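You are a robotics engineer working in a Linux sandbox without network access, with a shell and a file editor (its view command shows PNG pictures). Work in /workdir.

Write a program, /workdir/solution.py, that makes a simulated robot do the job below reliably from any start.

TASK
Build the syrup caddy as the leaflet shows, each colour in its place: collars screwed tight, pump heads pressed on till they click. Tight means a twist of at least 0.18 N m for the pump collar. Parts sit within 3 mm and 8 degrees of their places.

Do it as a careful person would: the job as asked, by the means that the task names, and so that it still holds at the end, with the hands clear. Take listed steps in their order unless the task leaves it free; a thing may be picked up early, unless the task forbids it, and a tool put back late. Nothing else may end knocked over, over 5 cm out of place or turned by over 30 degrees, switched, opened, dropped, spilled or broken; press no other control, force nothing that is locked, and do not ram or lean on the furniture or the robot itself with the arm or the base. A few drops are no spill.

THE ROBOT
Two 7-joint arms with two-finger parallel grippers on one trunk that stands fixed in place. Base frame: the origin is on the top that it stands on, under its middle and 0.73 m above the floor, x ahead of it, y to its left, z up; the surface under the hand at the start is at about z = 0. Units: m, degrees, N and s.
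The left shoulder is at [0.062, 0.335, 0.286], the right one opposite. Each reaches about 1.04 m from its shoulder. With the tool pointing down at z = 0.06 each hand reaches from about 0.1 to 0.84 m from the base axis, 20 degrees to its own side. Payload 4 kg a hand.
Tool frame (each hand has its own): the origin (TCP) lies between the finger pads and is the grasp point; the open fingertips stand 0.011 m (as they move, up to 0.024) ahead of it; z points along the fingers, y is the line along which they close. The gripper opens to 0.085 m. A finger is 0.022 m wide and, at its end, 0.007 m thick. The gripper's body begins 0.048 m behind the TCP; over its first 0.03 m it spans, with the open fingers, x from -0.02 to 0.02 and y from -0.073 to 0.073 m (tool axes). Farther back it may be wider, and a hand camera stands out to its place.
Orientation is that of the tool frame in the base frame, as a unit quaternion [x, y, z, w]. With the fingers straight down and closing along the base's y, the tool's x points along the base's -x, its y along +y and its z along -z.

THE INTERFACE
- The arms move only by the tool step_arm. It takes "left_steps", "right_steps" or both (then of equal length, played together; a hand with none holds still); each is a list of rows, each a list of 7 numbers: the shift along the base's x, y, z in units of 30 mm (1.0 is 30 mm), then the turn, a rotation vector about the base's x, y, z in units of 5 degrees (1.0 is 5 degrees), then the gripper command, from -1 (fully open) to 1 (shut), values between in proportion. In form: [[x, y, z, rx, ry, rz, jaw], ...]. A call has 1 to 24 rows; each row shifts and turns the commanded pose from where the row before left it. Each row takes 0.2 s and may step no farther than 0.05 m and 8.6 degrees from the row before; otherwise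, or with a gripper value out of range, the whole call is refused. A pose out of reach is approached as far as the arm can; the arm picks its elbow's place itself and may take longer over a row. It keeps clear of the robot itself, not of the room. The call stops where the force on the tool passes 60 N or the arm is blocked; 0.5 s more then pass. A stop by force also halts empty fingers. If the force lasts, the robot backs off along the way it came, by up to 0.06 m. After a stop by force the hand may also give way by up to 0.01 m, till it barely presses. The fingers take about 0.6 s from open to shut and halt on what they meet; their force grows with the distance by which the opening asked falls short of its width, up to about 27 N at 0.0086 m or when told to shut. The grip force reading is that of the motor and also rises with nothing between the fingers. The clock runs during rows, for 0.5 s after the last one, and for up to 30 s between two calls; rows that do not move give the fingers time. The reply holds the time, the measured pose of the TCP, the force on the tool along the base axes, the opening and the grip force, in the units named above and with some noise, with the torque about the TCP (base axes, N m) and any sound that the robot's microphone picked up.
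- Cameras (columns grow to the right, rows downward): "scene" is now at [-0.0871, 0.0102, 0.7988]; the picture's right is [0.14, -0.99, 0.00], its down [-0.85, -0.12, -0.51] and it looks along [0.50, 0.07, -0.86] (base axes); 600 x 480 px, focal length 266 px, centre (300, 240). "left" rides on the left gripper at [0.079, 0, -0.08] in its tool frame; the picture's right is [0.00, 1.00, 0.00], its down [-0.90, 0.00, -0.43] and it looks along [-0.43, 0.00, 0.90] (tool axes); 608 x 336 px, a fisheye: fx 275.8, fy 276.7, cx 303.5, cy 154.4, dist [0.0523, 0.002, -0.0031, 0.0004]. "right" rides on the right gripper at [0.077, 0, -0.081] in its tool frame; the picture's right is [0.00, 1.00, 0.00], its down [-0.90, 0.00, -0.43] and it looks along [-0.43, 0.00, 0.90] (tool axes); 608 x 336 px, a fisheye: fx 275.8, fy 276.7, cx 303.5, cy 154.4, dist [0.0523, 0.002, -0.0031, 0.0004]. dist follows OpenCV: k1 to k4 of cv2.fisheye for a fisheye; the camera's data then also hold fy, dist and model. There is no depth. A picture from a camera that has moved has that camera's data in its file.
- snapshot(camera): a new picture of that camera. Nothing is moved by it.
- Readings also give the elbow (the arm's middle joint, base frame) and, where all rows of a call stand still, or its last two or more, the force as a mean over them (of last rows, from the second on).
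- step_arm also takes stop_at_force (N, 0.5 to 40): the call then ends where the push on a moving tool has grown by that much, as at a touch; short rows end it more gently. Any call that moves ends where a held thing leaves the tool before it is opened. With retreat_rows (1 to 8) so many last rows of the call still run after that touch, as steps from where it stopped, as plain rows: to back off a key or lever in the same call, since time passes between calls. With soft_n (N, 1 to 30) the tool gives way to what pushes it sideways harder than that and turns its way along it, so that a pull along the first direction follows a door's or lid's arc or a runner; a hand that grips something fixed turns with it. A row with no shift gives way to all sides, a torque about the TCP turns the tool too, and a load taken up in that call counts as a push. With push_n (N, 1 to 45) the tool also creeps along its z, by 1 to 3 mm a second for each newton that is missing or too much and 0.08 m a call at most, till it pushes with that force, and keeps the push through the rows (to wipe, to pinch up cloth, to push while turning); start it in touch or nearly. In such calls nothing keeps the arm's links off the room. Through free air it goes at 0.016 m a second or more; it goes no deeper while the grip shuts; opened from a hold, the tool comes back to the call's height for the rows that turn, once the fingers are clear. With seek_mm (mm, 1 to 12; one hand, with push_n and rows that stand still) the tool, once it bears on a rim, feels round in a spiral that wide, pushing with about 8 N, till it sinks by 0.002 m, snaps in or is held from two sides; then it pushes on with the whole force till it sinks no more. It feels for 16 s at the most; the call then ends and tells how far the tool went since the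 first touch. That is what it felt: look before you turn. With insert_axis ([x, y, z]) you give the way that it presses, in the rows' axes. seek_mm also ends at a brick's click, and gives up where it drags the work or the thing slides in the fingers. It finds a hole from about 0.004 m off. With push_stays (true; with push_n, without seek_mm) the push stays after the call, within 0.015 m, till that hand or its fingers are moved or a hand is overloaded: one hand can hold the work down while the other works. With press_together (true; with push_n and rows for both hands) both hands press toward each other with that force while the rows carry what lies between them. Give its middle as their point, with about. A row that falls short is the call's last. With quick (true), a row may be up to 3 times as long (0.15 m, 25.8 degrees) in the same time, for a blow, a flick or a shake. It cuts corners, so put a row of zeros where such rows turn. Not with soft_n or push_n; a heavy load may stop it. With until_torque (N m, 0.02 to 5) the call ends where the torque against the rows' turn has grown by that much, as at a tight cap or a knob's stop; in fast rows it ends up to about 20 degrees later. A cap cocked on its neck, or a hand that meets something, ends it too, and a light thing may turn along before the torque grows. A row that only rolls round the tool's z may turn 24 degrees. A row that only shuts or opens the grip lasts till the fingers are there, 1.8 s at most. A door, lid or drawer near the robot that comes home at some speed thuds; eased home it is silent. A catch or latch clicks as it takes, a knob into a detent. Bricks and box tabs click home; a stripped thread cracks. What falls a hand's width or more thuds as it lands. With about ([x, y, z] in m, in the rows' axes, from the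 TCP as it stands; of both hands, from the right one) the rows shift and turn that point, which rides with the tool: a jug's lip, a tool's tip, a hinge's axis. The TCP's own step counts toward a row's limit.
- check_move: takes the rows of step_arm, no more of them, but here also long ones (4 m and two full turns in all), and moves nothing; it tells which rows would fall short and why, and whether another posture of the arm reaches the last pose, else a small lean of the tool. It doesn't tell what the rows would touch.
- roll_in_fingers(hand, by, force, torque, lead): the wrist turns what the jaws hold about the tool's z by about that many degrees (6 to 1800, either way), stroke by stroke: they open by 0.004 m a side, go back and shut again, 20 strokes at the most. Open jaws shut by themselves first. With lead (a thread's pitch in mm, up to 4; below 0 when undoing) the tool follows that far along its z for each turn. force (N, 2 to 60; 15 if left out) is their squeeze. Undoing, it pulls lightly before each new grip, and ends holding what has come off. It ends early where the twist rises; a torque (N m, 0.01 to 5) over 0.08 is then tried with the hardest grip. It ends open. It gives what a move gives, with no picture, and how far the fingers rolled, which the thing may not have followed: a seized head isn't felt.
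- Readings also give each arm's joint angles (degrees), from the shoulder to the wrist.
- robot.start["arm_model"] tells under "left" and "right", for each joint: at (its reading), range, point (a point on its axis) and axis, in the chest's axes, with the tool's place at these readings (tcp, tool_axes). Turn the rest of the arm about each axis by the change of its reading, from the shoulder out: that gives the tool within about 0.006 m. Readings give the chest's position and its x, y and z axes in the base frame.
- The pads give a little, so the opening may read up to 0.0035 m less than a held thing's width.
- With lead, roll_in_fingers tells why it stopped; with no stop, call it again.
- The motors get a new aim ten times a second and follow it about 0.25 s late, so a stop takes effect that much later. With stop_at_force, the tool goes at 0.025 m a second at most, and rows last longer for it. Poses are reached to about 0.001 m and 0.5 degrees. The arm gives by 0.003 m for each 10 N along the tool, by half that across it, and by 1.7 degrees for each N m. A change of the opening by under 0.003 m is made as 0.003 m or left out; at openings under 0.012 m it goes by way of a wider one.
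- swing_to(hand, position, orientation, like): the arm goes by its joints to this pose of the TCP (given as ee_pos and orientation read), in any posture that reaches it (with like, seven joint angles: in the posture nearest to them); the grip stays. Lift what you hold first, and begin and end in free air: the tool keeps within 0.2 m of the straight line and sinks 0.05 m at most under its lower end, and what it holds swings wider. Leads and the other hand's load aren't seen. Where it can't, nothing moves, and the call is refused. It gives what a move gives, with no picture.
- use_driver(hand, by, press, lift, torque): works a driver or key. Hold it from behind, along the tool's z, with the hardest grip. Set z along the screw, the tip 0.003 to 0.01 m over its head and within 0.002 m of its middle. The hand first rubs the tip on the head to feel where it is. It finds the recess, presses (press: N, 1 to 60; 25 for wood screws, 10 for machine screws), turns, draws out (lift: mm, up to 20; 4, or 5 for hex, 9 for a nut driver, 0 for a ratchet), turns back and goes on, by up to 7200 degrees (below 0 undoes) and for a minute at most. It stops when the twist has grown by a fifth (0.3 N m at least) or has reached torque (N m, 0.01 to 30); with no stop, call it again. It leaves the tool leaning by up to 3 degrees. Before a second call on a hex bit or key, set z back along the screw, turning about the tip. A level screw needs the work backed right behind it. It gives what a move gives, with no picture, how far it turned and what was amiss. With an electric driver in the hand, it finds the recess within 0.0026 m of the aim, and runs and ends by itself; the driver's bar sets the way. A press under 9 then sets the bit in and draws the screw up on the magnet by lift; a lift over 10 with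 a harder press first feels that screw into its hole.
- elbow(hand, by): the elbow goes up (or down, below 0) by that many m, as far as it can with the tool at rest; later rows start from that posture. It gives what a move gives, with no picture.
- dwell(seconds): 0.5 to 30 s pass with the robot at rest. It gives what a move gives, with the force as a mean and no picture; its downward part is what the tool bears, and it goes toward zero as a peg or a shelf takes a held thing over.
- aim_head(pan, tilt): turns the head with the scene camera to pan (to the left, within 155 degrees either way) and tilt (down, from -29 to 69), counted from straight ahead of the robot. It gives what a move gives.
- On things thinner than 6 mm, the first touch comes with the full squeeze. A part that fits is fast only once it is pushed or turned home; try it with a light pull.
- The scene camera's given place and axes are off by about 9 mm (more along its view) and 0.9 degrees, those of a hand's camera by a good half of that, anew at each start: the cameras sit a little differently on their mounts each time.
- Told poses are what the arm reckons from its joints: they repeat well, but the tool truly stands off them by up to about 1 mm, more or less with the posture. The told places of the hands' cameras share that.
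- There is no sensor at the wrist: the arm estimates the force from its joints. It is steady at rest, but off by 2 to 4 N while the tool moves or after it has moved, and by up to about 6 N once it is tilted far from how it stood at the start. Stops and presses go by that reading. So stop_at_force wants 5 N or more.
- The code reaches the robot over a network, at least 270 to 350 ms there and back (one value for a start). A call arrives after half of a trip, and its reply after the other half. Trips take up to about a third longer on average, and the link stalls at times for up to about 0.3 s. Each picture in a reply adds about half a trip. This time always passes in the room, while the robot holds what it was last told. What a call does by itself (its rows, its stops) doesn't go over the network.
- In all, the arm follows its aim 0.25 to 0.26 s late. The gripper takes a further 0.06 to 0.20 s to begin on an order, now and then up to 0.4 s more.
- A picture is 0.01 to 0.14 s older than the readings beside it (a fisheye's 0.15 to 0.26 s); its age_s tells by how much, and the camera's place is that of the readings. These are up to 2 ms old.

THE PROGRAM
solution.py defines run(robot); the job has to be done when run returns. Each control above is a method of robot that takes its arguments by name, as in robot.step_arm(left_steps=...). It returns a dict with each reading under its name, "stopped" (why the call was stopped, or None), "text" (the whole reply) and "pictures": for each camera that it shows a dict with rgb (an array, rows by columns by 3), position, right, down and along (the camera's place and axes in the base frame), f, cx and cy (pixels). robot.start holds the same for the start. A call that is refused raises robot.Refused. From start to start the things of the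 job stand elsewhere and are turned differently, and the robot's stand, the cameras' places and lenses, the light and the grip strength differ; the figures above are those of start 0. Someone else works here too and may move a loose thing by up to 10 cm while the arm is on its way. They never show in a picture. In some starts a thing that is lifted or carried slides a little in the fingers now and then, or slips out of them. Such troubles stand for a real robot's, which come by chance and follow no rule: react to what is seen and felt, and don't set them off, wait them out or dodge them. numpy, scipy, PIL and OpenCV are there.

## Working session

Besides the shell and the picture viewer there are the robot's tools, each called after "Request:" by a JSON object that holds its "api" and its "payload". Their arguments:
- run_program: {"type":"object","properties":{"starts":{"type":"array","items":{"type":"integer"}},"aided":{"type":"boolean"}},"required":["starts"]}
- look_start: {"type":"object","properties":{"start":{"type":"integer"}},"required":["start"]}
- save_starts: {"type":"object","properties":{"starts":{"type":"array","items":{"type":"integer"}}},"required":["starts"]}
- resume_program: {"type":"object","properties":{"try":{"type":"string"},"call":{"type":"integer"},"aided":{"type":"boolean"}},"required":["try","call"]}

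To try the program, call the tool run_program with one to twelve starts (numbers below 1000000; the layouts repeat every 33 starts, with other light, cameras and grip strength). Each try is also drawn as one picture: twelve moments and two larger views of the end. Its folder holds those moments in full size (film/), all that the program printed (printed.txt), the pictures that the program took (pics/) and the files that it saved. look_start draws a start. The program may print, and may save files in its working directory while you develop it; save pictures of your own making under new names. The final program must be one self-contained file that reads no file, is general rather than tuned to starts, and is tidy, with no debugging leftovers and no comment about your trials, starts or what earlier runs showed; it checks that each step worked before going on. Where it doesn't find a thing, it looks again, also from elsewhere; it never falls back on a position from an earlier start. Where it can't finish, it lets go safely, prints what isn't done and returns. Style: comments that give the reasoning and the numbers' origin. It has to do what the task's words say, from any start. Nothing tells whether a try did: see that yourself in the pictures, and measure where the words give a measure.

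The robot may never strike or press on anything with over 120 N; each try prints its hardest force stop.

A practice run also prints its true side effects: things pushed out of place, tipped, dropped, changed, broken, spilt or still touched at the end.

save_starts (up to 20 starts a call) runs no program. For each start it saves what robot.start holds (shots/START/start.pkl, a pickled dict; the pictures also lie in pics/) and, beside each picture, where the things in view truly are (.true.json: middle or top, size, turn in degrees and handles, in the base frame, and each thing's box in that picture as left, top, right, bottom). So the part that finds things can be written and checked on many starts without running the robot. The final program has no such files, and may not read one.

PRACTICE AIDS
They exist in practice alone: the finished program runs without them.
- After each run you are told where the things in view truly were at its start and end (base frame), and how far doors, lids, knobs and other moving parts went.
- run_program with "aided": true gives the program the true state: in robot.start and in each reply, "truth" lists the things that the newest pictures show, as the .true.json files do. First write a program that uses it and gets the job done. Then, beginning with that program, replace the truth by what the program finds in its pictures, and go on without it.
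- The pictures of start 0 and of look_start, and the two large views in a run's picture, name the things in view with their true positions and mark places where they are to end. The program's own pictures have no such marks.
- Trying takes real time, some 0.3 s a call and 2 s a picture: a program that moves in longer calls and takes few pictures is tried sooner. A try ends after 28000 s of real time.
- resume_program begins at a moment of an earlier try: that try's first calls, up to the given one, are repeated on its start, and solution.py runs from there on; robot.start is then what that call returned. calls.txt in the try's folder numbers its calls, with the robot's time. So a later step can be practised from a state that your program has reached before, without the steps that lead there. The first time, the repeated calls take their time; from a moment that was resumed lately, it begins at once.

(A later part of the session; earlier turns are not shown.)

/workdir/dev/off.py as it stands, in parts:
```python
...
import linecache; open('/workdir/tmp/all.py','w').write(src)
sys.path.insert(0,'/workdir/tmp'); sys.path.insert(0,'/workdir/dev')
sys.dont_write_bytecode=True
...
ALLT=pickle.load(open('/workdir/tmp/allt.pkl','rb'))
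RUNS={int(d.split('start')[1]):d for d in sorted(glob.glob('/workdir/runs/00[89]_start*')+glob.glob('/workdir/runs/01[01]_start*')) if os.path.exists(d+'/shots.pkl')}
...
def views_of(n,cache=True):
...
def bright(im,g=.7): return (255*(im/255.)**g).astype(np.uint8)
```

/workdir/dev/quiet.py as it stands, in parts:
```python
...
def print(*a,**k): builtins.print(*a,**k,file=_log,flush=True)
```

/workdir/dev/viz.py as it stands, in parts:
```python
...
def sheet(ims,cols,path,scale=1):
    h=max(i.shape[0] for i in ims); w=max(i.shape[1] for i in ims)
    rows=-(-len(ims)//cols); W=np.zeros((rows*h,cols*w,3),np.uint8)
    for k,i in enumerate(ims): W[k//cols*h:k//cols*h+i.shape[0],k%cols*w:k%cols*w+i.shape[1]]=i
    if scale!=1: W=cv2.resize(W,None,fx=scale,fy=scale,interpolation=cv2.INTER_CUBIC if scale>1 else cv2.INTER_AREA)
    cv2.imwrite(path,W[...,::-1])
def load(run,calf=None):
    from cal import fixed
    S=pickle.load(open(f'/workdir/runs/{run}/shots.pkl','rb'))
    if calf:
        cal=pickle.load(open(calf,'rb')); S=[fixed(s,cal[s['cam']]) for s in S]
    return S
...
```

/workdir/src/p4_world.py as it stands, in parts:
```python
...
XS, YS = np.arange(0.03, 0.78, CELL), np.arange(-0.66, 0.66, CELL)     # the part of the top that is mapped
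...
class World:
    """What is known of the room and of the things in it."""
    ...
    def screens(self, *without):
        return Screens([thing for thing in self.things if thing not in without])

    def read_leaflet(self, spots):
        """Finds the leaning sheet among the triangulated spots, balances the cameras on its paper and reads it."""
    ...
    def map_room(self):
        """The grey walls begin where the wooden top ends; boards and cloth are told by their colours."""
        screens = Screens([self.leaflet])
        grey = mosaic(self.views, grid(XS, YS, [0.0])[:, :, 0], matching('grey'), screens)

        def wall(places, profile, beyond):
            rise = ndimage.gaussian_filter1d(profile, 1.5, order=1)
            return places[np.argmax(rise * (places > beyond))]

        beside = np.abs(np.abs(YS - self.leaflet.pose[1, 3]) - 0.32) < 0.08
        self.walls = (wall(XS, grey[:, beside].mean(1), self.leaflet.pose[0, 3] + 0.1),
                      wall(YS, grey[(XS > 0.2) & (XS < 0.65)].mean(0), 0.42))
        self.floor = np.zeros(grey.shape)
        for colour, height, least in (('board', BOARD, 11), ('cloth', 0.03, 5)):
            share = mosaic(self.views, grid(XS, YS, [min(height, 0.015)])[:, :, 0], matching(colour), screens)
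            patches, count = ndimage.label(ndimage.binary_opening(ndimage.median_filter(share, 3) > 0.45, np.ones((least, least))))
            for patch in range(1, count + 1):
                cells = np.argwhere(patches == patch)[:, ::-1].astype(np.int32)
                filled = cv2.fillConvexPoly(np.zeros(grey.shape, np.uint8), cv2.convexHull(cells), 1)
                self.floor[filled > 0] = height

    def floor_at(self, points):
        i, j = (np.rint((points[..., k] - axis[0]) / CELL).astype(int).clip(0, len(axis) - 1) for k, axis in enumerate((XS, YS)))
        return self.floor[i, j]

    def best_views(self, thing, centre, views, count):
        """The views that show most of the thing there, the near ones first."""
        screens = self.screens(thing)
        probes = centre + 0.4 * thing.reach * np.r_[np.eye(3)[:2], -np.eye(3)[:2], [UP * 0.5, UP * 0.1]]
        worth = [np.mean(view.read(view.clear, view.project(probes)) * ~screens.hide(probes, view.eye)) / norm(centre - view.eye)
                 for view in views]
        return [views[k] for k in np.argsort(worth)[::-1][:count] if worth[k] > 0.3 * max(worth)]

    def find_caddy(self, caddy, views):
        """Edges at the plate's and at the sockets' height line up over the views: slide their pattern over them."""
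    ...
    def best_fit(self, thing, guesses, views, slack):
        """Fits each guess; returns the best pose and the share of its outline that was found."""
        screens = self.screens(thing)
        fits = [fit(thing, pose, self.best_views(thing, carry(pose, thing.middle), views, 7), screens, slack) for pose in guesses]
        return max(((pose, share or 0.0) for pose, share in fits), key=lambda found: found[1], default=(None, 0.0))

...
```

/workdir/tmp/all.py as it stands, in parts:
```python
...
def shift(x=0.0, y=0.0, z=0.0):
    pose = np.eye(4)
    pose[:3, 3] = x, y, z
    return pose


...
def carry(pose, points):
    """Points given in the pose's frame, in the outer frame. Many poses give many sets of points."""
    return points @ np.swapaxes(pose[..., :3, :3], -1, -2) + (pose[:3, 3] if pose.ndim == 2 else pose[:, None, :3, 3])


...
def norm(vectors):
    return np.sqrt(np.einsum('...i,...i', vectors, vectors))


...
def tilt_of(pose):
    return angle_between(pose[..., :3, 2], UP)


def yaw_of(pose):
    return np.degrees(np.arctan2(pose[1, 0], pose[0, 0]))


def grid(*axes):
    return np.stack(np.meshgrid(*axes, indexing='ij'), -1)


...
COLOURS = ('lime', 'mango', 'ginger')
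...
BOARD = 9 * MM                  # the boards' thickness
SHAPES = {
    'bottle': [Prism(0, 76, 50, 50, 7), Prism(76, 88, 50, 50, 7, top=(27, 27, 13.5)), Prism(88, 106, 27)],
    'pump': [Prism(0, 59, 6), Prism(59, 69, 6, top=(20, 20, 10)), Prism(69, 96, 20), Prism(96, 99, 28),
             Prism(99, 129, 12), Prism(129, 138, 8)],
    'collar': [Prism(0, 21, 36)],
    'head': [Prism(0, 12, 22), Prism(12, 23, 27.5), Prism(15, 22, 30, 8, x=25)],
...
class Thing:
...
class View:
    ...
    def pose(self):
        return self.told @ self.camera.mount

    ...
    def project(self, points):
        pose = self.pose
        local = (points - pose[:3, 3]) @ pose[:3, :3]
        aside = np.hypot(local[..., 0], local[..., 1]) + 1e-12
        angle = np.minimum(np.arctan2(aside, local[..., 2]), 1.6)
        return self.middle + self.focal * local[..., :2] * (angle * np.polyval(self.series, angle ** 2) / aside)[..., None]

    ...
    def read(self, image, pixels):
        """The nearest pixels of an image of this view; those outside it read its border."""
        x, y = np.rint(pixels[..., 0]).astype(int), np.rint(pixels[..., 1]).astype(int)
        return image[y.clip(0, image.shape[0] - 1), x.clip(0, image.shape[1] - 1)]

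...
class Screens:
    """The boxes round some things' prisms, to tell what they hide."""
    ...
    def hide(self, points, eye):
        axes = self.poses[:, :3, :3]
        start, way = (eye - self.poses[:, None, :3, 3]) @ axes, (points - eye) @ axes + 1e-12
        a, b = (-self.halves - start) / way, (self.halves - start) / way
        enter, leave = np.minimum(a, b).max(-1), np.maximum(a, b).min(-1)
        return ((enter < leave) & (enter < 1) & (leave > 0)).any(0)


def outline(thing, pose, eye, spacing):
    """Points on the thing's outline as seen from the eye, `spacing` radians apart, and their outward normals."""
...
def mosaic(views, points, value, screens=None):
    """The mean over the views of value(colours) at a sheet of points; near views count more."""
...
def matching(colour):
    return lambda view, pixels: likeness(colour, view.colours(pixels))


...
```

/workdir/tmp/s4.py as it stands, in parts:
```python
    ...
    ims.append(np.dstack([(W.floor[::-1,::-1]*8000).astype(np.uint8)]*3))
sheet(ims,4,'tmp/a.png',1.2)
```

```bash
cd /workdir; python3 - <<'E'
s=open('src/p4_world.py').read()
s=s.replace("wall(YS, grey[(XS > 0.2) & (XS < 0.65)].mean(0), 0.42))","wall(YS, grey[(XS > 0.2) & (XS < 0.65)].mean(0), self.leaflet.pose[1, 3] + 0.3))")
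s+='''
    def find_pump(self, pump, views):
        """A pump stands in a grey tube, unless it has fallen."""
        both = Thing('pump', 'grey', shape=SHAPES['tube'] + pump.shape[3:])
        spots = self.spots('grey', views, (0.03, 0.06, 0.09, 0.12), 0.03, 3)
        guesses = [shift(*spot[:2], min(self.floor_at(spot), BOARD)) for spot in spots]
        return self.best_fit(both, guesses, views, (10, 10, 1, 0.1, 0.1, 0.1))
'''
open('src/p4_world.py','w').write(s)
E
cat >> dev/off.py <<'E'
def draw(v,things,im=None,k=1,W=None,col=(0,255,255)):
    if im is None: im=cv2.resize(bright(v.rgb),None,fx=k,fy=k,interpolation=cv2.INTER_CUBIC)
    for t in things:
        if (t.centre-v.eye)@v.pose[:3,2]<0.03: continue
        p,_=outline(t,t.pose,v.eye,0.008)
        if W is not None: p=p[~W.screens(t).hide(p,v.eye)]
        for x,y in (v.project(p)+.5)*k-.5: cv2.circle(im,(int(round(x)),int(round(y))),0,col,-1)
    return im
def crop(v,t,W=None,k=3,r=45,things=None):
    im=draw(v,things or [t],k=k,W=W); x,y=np.rint(v.project(t.centre)*k).astype(int); R=r*k
    im=cv2.copyMakeBorder(im,R,R,R,R,0); x=np.clip(x,0,608*k); y=np.clip(y,0,336*k); return np.ascontiguousarray(im[y:y+2*R,x:x+2*R])
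NAMES={'bottle':'bottle','pump':'syrup pump','collar':'collar','head':'pump head','plate':'name plate','caddy':'caddy'}
def tcentre(t): return carry(t.pose,np.array([.013,0,.0115])) if t.kind=='head' else t.centre
def err(t,L):
    c=[x for x in L if NAMES[t.kind] in x['name'] and (t.kind not in('bottle','plate') or t.colour in x['name'])]
    x=min(c,key=lambda x:norm(tcentre(t)-x['centre'])); e=(tcentre(t)-x['centre'])*1000
    dy=0
    if x['tilt']<3 and t.kind in('bottle','head','plate','caddy'):
        per={'bottle':90,'plate':180}.get(t.kind,360); dy=(yaw_of(t.pose)-x['yaw']+(90 if t.kind=='head' else 0)+per/2)%per-per/2
    return e,dy,tilt_of(t.pose),x['tilt']
E
cat > tmp/s5.py <<'E'
import sys; sys.path.insert(0,'/workdir/dev')
from off import *
ims=[];E={}
for n in [int(a) for a in sys.argv[1:]] or sorted(RUNS):
    V,sp=views_of(n); W=World(); W.views=V; t=time.time()
    W.read_leaflet(sp); W.map_room()
    c=Thing('caddy','metal'); c.pose,sh=W.find_caddy(c,V); W.things.append(c); t=time.time()
    parts=[Thing('bottle',k) for k in COLOURS]+[Thing('pump','white') for k in COLOURS]+[Thing('plate',k) for k in COLOURS]+[Thing('head',k) for k in COLOURS]+[Thing('collar','black') for k in COLOURS]
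    out=[]
    for p in parts:
        p.pose,sh=(W.find_pump if p.kind=='pump' else W.find_part)(p,V)
        if p.pose is None: out.append(f'{p} NONE'); continue
        W.things.append(p)
        if p.kind=='pump': W.things.append(Thing('tube','grey',p.pose.copy()))
        if p.kind=='plate': W.things.append(Thing('stand','black',p.pose.copy()))
        e,dy,ti,tt=err(p,ALLT[n]); E.setdefault(p.kind,[]).append(np.r_[e,dy,ti-tt,sh])
        if norm(e)>4 or abs(dy)>6 or abs(ti-tt)>12:
            out.append(f'{p} e{e.round(0)} dy{dy:.0f} tilt {ti:.0f}/{tt} sh{sh:.2f}')
            for v in W.best_views(p,p.centre,V,2): im=crop(v,p,W,k=3,r=35); cv2.putText(im,f'{n} {p}',(2,12),0,.45,(255,255,0)); ims.append(im)
    print(n,round(time.time()-t,1),' | '.join(out))
for k in E: A=np.array(E[k]); print(k,'med',np.median(A,0).round(2),'mad',np.median(abs(A-np.median(A,0)),0).round(2),'min share',np.sort(A[:,5])[:4].round(2))
if ims: sheet(ims[:48],8,'tmp/a.png')
E
rm -f tmp/*.png; export OMP_NUM_THREADS=1; time python3 tmp/s5.py
```

```text
0 14.4 white pump e[ 1. -0. -9.] dy0 tilt 0/0 sh0.52 | black collar e[0. 0. 0.] dy0 tilt 13/0 sh0.69
1 14.7 mango bottle e[-41. -17.  18.] dy0 tilt 44/88 sh0.31 | ginger bottle e[5. 3. 0.] dy0 tilt 80/88 sh0.30 | white pump e[-2.  1. -9.] dy0 tilt 0/0 sh0.59 | white pump e[-2. -1. -9.] dy0 tilt 0/0 sh0.55 | mango plate e[ 6. -7. -3.] dy5 tilt 17/0 sh0.39 | lime head e[ 1. -1. -1.] dy-3 tilt 13/0 sh0.63 | black collar e[-0. -1.  0.] dy0 tilt 3/21 sh0.63
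2 15.4 white pump e[ 0. -3. -8.] dy0 tilt 0/0 sh0.64 | white pump e[ 0. -1. -9.] dy0 tilt 0/0 sh0.61 | mango plate e[ 3. -4. -1.] dy2 tilt 6/0 sh0.55 | ginger plate e[-2. -3. -5.] dy-2 tilt 8/0 sh0.57 | ginger head e[ 2. -2.  4.] dy-1 tilt 171/0 sh0.68
4 13.9 white pump e[ 1.  1. -9.] dy0 tilt 0/0 sh0.58 | white pump e[ 1.  1. -9.] dy0 tilt 0/0 sh0.57 | mango plate e[ 6. -8. -6.] dy2 tilt 11/0 sh0.42 | ginger plate e[-4. -4. -5.] dy-5 tilt 10/0 sh0.54 | lime head e[-0.  1.  2.] dy0 tilt 165/180 sh0.69 | black collar e[ 1. -0.  5.] dy0 tilt 10/0 sh0.47
5 15.2 white pump e[-1. -1. -9.] dy0 tilt 0/0 sh0.50 | white pump e[-1. -0. -9.] dy0 tilt 0/0 sh0.50 | white pump e[-2. -1. -9.] dy0 tilt 0/0 sh0.50 | lime plate e[195.  39. -21.] dy1 tilt 102/0 sh0.40 | mango plate e[-396.  151.  -22.] dy-88 tilt 78/0 sh0.43 | ginger plate e[-4. -1. -3.] dy-2 tilt 6/0 sh0.53 | lime head e[  6. -61.   2.] dy75 tilt 11/0 sh0.23 | mango head e[-82. -52.   0.] dy-122 tilt 4/0 sh0.22 | black collar e[ 1.  1. -1.] dy0 tilt 15/0 sh0.76 | black collar e[ 1. -1. -1.] dy0 tilt 8/22 sh0.71 | black collar e[-1.  3. -4.] dy0 tilt 18/29 sh0.66
6 14.3 ginger bottle e[  2. -22.   1.] dy0 tilt 82/88 sh0.47 | white pump e[-1.  0. -9.] dy0 tilt 0/0 sh0.55 | white pump e[-1. -0. -9.] dy0 tilt 0/0 sh0.54 | mango plate e[ 5. -2.  0.] dy6 tilt 20/0 sh0.47 | black collar e[ 2. -1. -2.] dy0 tilt 15/0 sh0.68
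8 14.0 white pump e[ 0. -2. -9.] dy0 tilt 0/0 sh0.55 | white pump e[-0.  0. -9.] dy0 tilt 0/0 sh0.54 | mango plate e[ 4. -0.  1.] dy1 tilt 13/0 sh0.52 | mango head e[-13. -18.   1.] dy-130 tilt 9/0 sh0.51 | ginger head e[ 0. -0.  8.] dy0 tilt 172/0 sh0.62 | black collar e[ 0. -1. -4.] dy0 tilt 14/0 sh0.74 | black collar e[ 1. -1.  0.] dy0 tilt 15/0 sh0.67
11 14.9 lime bottle e[ 20. -15.   2.] dy0 tilt 89/88 sh0.44 | mango bottle e[-34. -21.  14.] dy0 tilt 44/88 sh0.30 | white pump e[ 1.  0. -8.] dy0 tilt 0/0 sh0.55 | white pump e[ 0.  1. -8.] dy0 tilt 0/0 sh0.53 | mango plate e[ 6. -6. -7.] dy3 tilt 10/0 sh0.41 | black collar e[-0. -0.  2.] dy0 tilt 14/0 sh0.55 | black collar e[ 0. -1. -1.] dy0 tilt 3/22 sh0.50
12 13.7 white pump e[ 0.  1. -9.] dy0 tilt 0/0 sh0.56 | white pump e[ 1.  0. -8.] dy0 tilt 0/0 sh0.54 | lime head e[-0. -2. -2.] dy-1 tilt 13/0 sh0.71 | mango head e[102. 600.  -6.] dy20 tilt 177/0 sh0.80
13 13.2 mango bottle e[-0. -3.  3.] dy-1 tilt 2/0 sh0.66 | ginger bottle e[-6.  2. -2.] dy0 tilt 80/88 sh0.31 | white pump e[ 2.  0. -9.] dy0 tilt 0/0 sh0.61 | white pump e[ 1. -3. -8.] dy0 tilt 0/0 sh0.59 | white pump e[ 2. -1. -9.] dy0 tilt 0/0 sh0.58 | mango plate e[-37. -29. -10.] dy-34 tilt 4/0 sh0.39 | mango head e[54.  4. -9.] dy38 tilt 6/0 sh0.20
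15 14.7 mango bottle e[ -6. -17.   6.] dy0 tilt 85/88 sh0.46 | white pump e[-1. -1. -8.] dy0 tilt 0/0 sh0.61 | white pump e[-1. -1. -9.] dy0 tilt 0/0 sh0.55 | white pump e[-2.  0. -9.] dy0 tilt 0/0 sh0.51 | mango plate e[  5. -11. -10.] dy1 tilt 11/0 sh0.41 | ginger plate e[-6. -3. -7.] dy-6 tilt 10/0 sh0.51 | mango head e[-4.  0.  1.] dy11 tilt 13/0 sh0.75 | ginger head e[-3. -3. -4.] dy-2 tilt 12/0 sh0.60 | black collar e[-1.  0. -2.] dy0 tilt 16/0 sh0.72 | black collar e[-1. -1. -1.] dy0 tilt 14/0 sh0.67 | black collar e[1. 0. 0.] dy0 tilt 14/0 sh0.62
20 14.5 white pump e[-0. -1. -9.] dy0 tilt 0/0 sh0.53 | white pump e[ 1. -1. -8.] dy0 tilt 0/0 sh0.53 | mango plate e[5. 1. 3.] dy2 tilt 13/0 sh0.49 | ginger head e[112. 540.   1.] dy-31 tilt 95/0 sh0.83 | black collar e[ 2.  0. -0.] dy0 tilt 15/0 sh0.75 | black collar e[ 3.  1. -3.] dy0 tilt 15/0 sh0.67
24 14.6 white pump e[ 2. -3. -8.] dy0 tilt 0/0 sh0.57 | white pump e[ 2. -2. -9.] dy0 tilt 0/0 sh0.57 | white pump e[ 0. -3. -9.] dy0 tilt 0/0 sh0.55 | lime plate e[ 2. -5. -3.] dy0 tilt 10/0 sh0.55 | mango plate e[  8. -12.  -7.] dy1 tilt 10/0 sh0.46 | ginger plate e[-1. -4. -4.] dy-5 tilt 10/0 sh0.53 | ginger head e[ 2. -3.  4.] dy-2 tilt 166/0 sh0.61
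27 14.8 mango bottle e[-1.  1.  4.] dy0 tilt 1/0 sh0.55 | ginger bottle e[-28.  16. -24.] dy21 tilt 87/0 sh0.43 | white pump e[ 1. -1. -8.] dy0 tilt 0/0 sh0.58 | white pump e[ 1. -1. -9.] dy0 tilt 0/0 sh0.56 | white pump e[ 1. -1. -9.] dy0 tilt 0/0 sh0.55 | mango plate e[-148.  -98.   -8.] dy71 tilt 11/0 sh0.36 | mango head e[-194.  598.   -8.] dy92 tilt 98/0 sh0.46 | ginger head e[ 1. -1.  8.] dy1 tilt 169/0 sh0.57 | black collar e[ 3.  7. -2.] dy0 tilt 15/0 sh0.65
29 13.9 white pump e[-1.  0. -8.] dy0 tilt 0/0 sh0.59 | white pump e[-0. -1. -9.] dy0 tilt 0/0 sh0.57 | white pump e[-1. -0. -9.] dy0 tilt 0/0 sh0.56 | black collar e[-0.  0.  0.] dy0 tilt 15/0 sh0.77 | black collar e[ 0.  1. -0.] dy0 tilt 16/0 sh0.67
30 14.9 white pump e[-1. -1. -9.] dy0 tilt 0/0 sh0.57 | white pump e[-1. -2. -9.] dy0 tilt 0/0 sh0.56 | white pump e[-1. -0. -9.] dy0 tilt 0/0 sh0.54 | lime plate e[-1. -3. -4.] dy0 tilt 7/0 sh0.47 | mango plate e[-271.  -39.  -13.] dy-55 tilt 19/0 sh0.44 | ginger plate e[ -6. -12.  -6.] dy-6 tilt 13/0 sh0.47 | mango head e[179. 550.   1.] dy0 tilt 95/76 sh0.38
bottle med [ 0.   -0.43  2.14  0.    1.07  0.63] mad [0.63 0.72 0.82 0.26 0.93 0.04] min share [0.3  0.3  0.31 0.31]
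pump med [ 0.16 -0.3  -8.52  0.    0.01  0.57] mad [0.78 0.67 0.16 0.   0.   0.03] min share [0.5  0.5  0.5  0.51]
plate med [ 0.21 -0.85 -2.04  0.18  7.    0.52] mad [2.18 1.39 2.02 1.34 2.9  0.04] min share [0.36 0.39 0.39 0.4 ]
head med [ 0.13 -0.8  -0.13 -0.02  6.85  0.66] mad [1.03 1.06 1.42 1.47 3.43 0.06] min share [0.2  0.22 0.23 0.38]
collar med [ 0.4  -0.06 -0.56  0.    9.74  0.67] mad [0.6  0.54 0.93 0.   4.37 0.06] min share [0.35 0.39 0.4  0.4 ]
real	4m49.110s
user	4m48.922s
sys	0m0.920s
```

View /workdir/tmp/a.png

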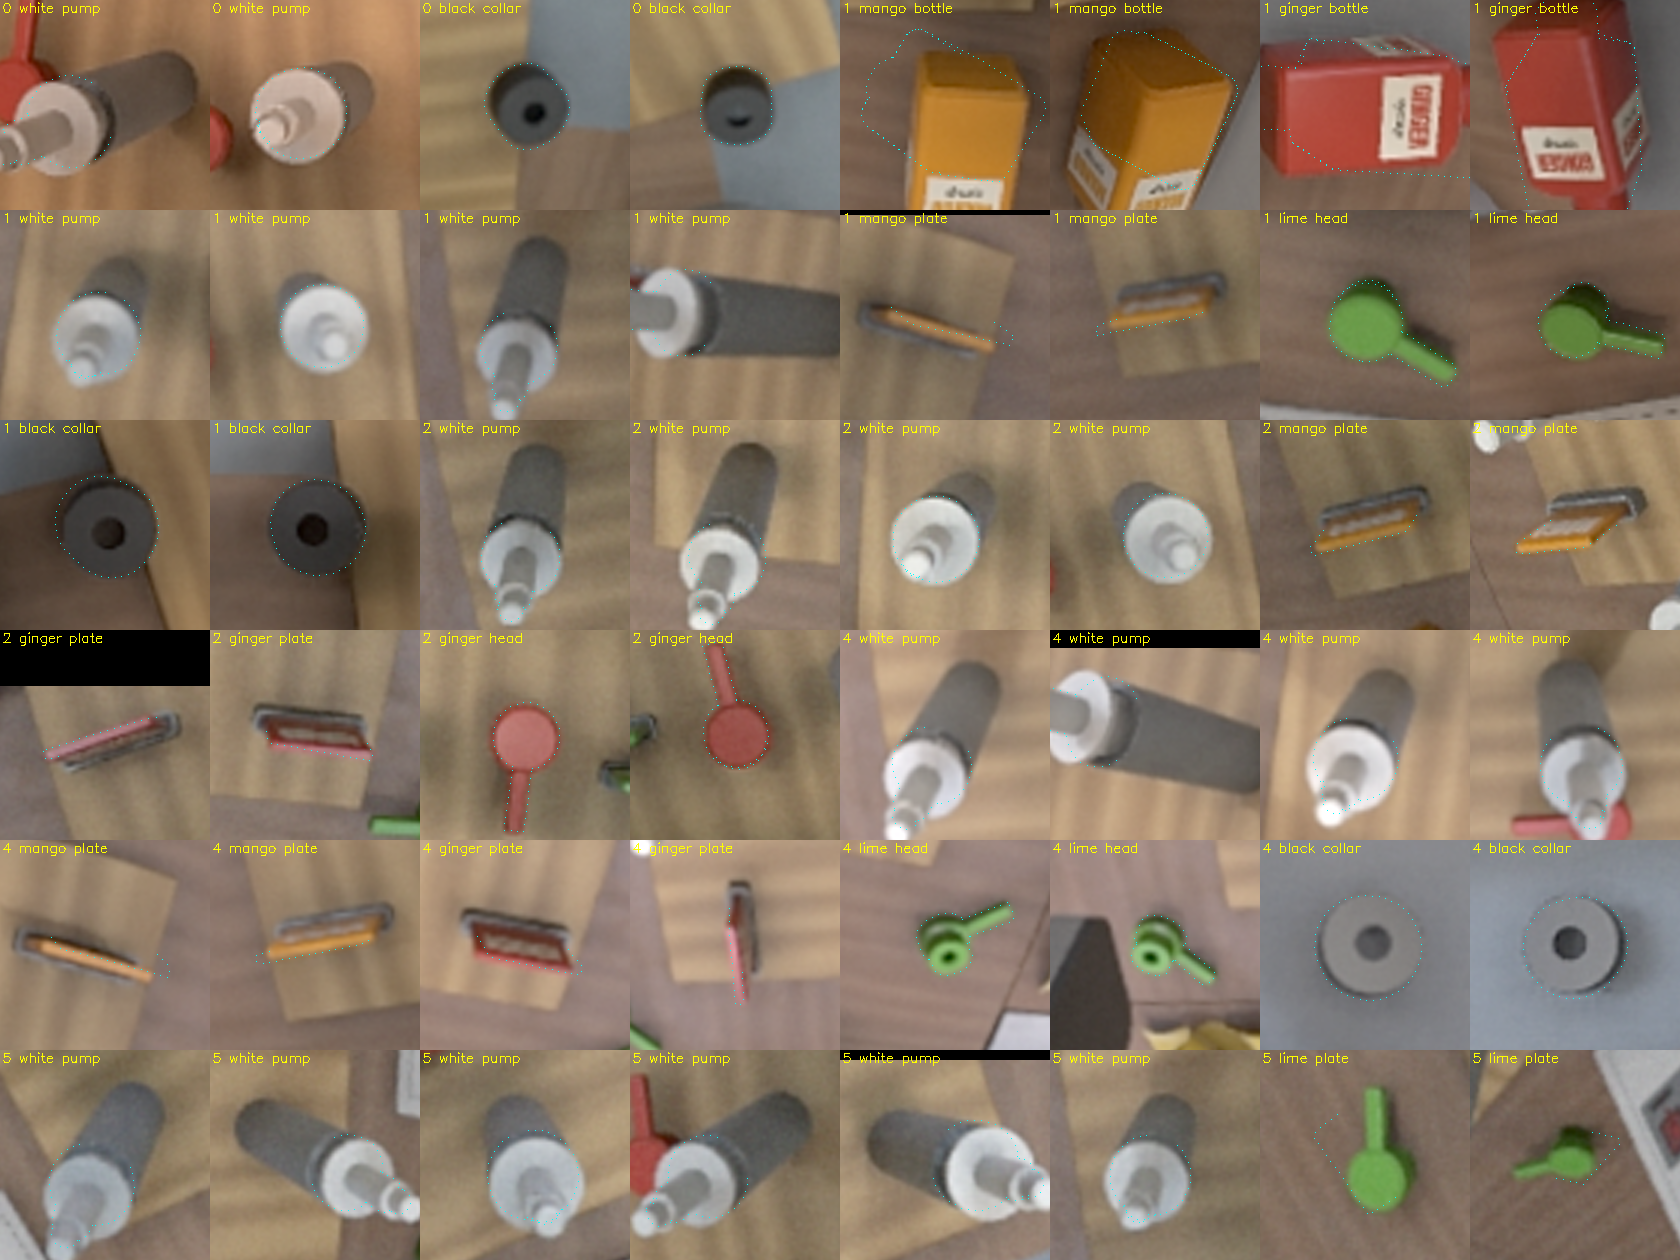

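```bash
cd /workdir; cat > tmp/s6.py <<'E'
import sys; sys.path.insert(0,'/workdir/dev')
from off import *
ims=[]
for n in (0,1,5,12,27,4):
    V,sp=views_of(n); W=World(); W.views=V
    W.read_leaflet(sp); sc=Screens([W.leaflet])
    ims.append((np.dstack([mosaic(V,grid(XS,YS,[z])[:,:,0],matching(c),sc) for c,z in(('board',.009),('cloth',.015),('grey',0))])[::-1,::-1]*255).astype(np.uint8))
sheet(ims,3,'tmp/a.png',2)
S=pickle.load(open('runs/005_start0/shots.pkl','rb')); print([(i,s['cam'][0],s['tag']) for i,s in enumerate(S) if s['tag']!='cal'])
for r in ('004','006','007'):
    S=pickle.load(open(f'runs/{r}_start0/shots.pkl','rb')); print(r,[(i,s['cam'][0],s['tag']) for i,s in enumerate(S)])
E
rm -f tmp/*.png; python3 tmp/s6.py
```

```text
[(13, 'l', 'bottle'), (14, 'l', 'bottle'), (15, 'l', 'bottle'), (16, 'l', 'bottle'), (28, 'r', 'hand'), (29, 'r', 'hand'), (30, 'r', 'hand'), (31, 'l', 'jaw'), (32, 'r', 'hand')]
004 [(0, 'l', 'leaf'), (1, 'l', 'leaf'), (2, 'l', 'leaf'), (3, 'l', 'leaf'), (4, 'l', 'leaf'), (5, 'l', 'leaf'), (6, 'l', 'leaf'), (7, 'l', 'leaf'), (8, 'l', 'caddy'), (9, 'l', 'caddy'), (10, 'l', 'caddy'), (11, 'l', 'bottle'), (12, 'l', 'bottle'), (13, 'l', 'collar'), (14, 'r', 'board'), (15, 'r', 'pump'), (16, 'r', 'plate'), (17, 'r', 'head'), (18, 'r', 'pump')]
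006 [(0, 'l', 'pre'), (1, 'l', 'held'), (2, 'r', 'bottle'), (3, 'r', 'bottle'), (4, 'l', 'hover'), (5, 'l', 'seated'), (6, 'r', 'pre'), (7, 'r', 'held'), (8, 'l', 'pump'), (9, 'l', 'pump'), (10, 'r', 'hover'), (11, 'r', 'seated'), (12, 'l', 'pre'), (13, 'l', 'held'), (14, 'r', 'collar'), (15, 'r', 'collar'), (16, 'l', 'hover')]
007 [(0, 'l', 'seated'), (1, 'r', 'head0'), (2, 'r', 'head0'), (3, 'r', 'head0'), (4, 'r', 'pre'), (5, 'r', 'held'), (6, 'l', 'head'), (7, 'l', 'head'), (8, 'l', 'head'), (9, 'r', 'hover'), (10, 'l', 'side'), (11, 'l', 'side'), (12, 'l', 'side'), (13, 'l', 'side'), (14, 'l', 'side'), (15, 'l', 'side'), (16, 'l', 'side'), (17, 'r', 'seated'), (18, 'r', 'plate0'), (19, 'r', 'pre'), (20, 'r', 'held'), (21, 'l', 'plate'), (22, 'l', 'plate')]
```

View /workdir/tmp/a.png

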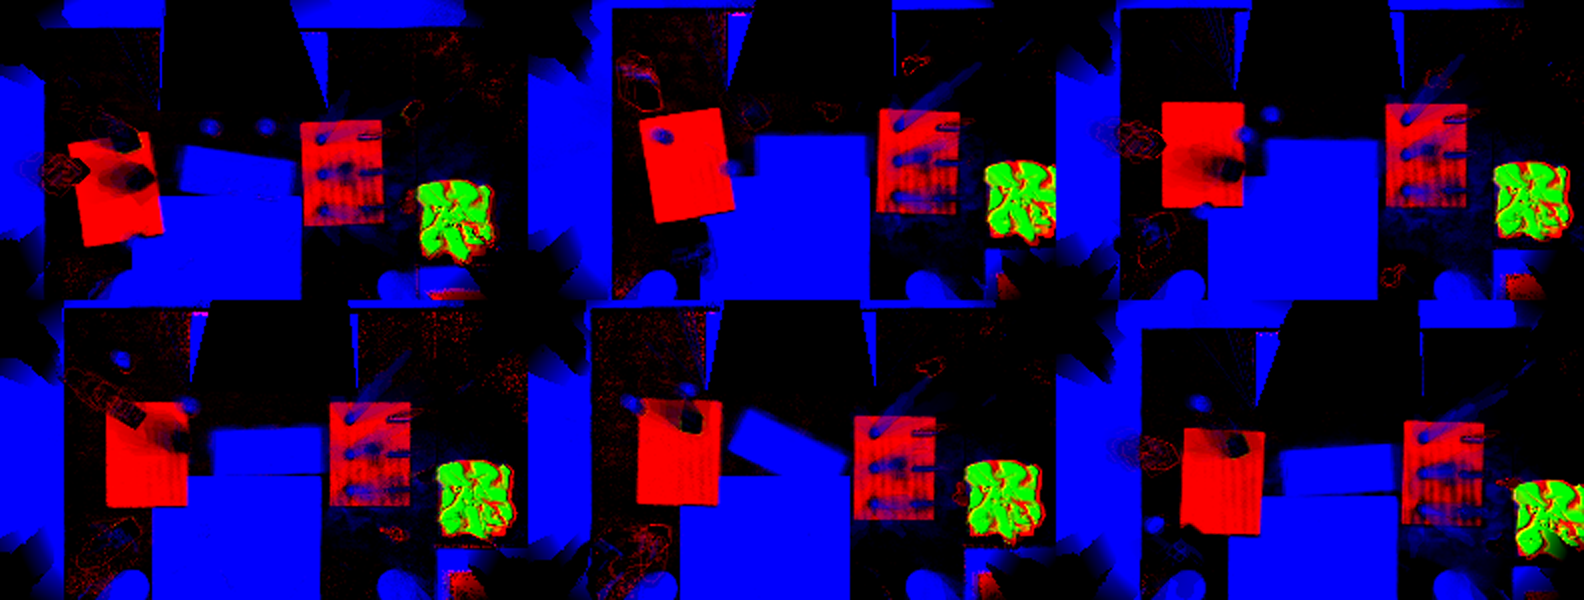

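```bash
cd /workdir; cat > tmp/s7.py <<'E'
import sys; sys.path.insert(0,'/workdir/dev')
from off import *
A=pickle.load(open('runs/006_start0/shots.pkl','rb'));B=pickle.load(open('runs/007_start0/shots.pkl','rb'));C=pickle.load(open('runs/004_start0/shots.pkl','rb'))
sheet([bright(s['rgb'][:,104:504],.6) for s in (A[4],A[10],A[12],A[16],B[9],B[20])],3,'tmp/a.png',1.55)
E
rm -f tmp/*.png; python3 tmp/s7.py
```

```text
(no output)
```

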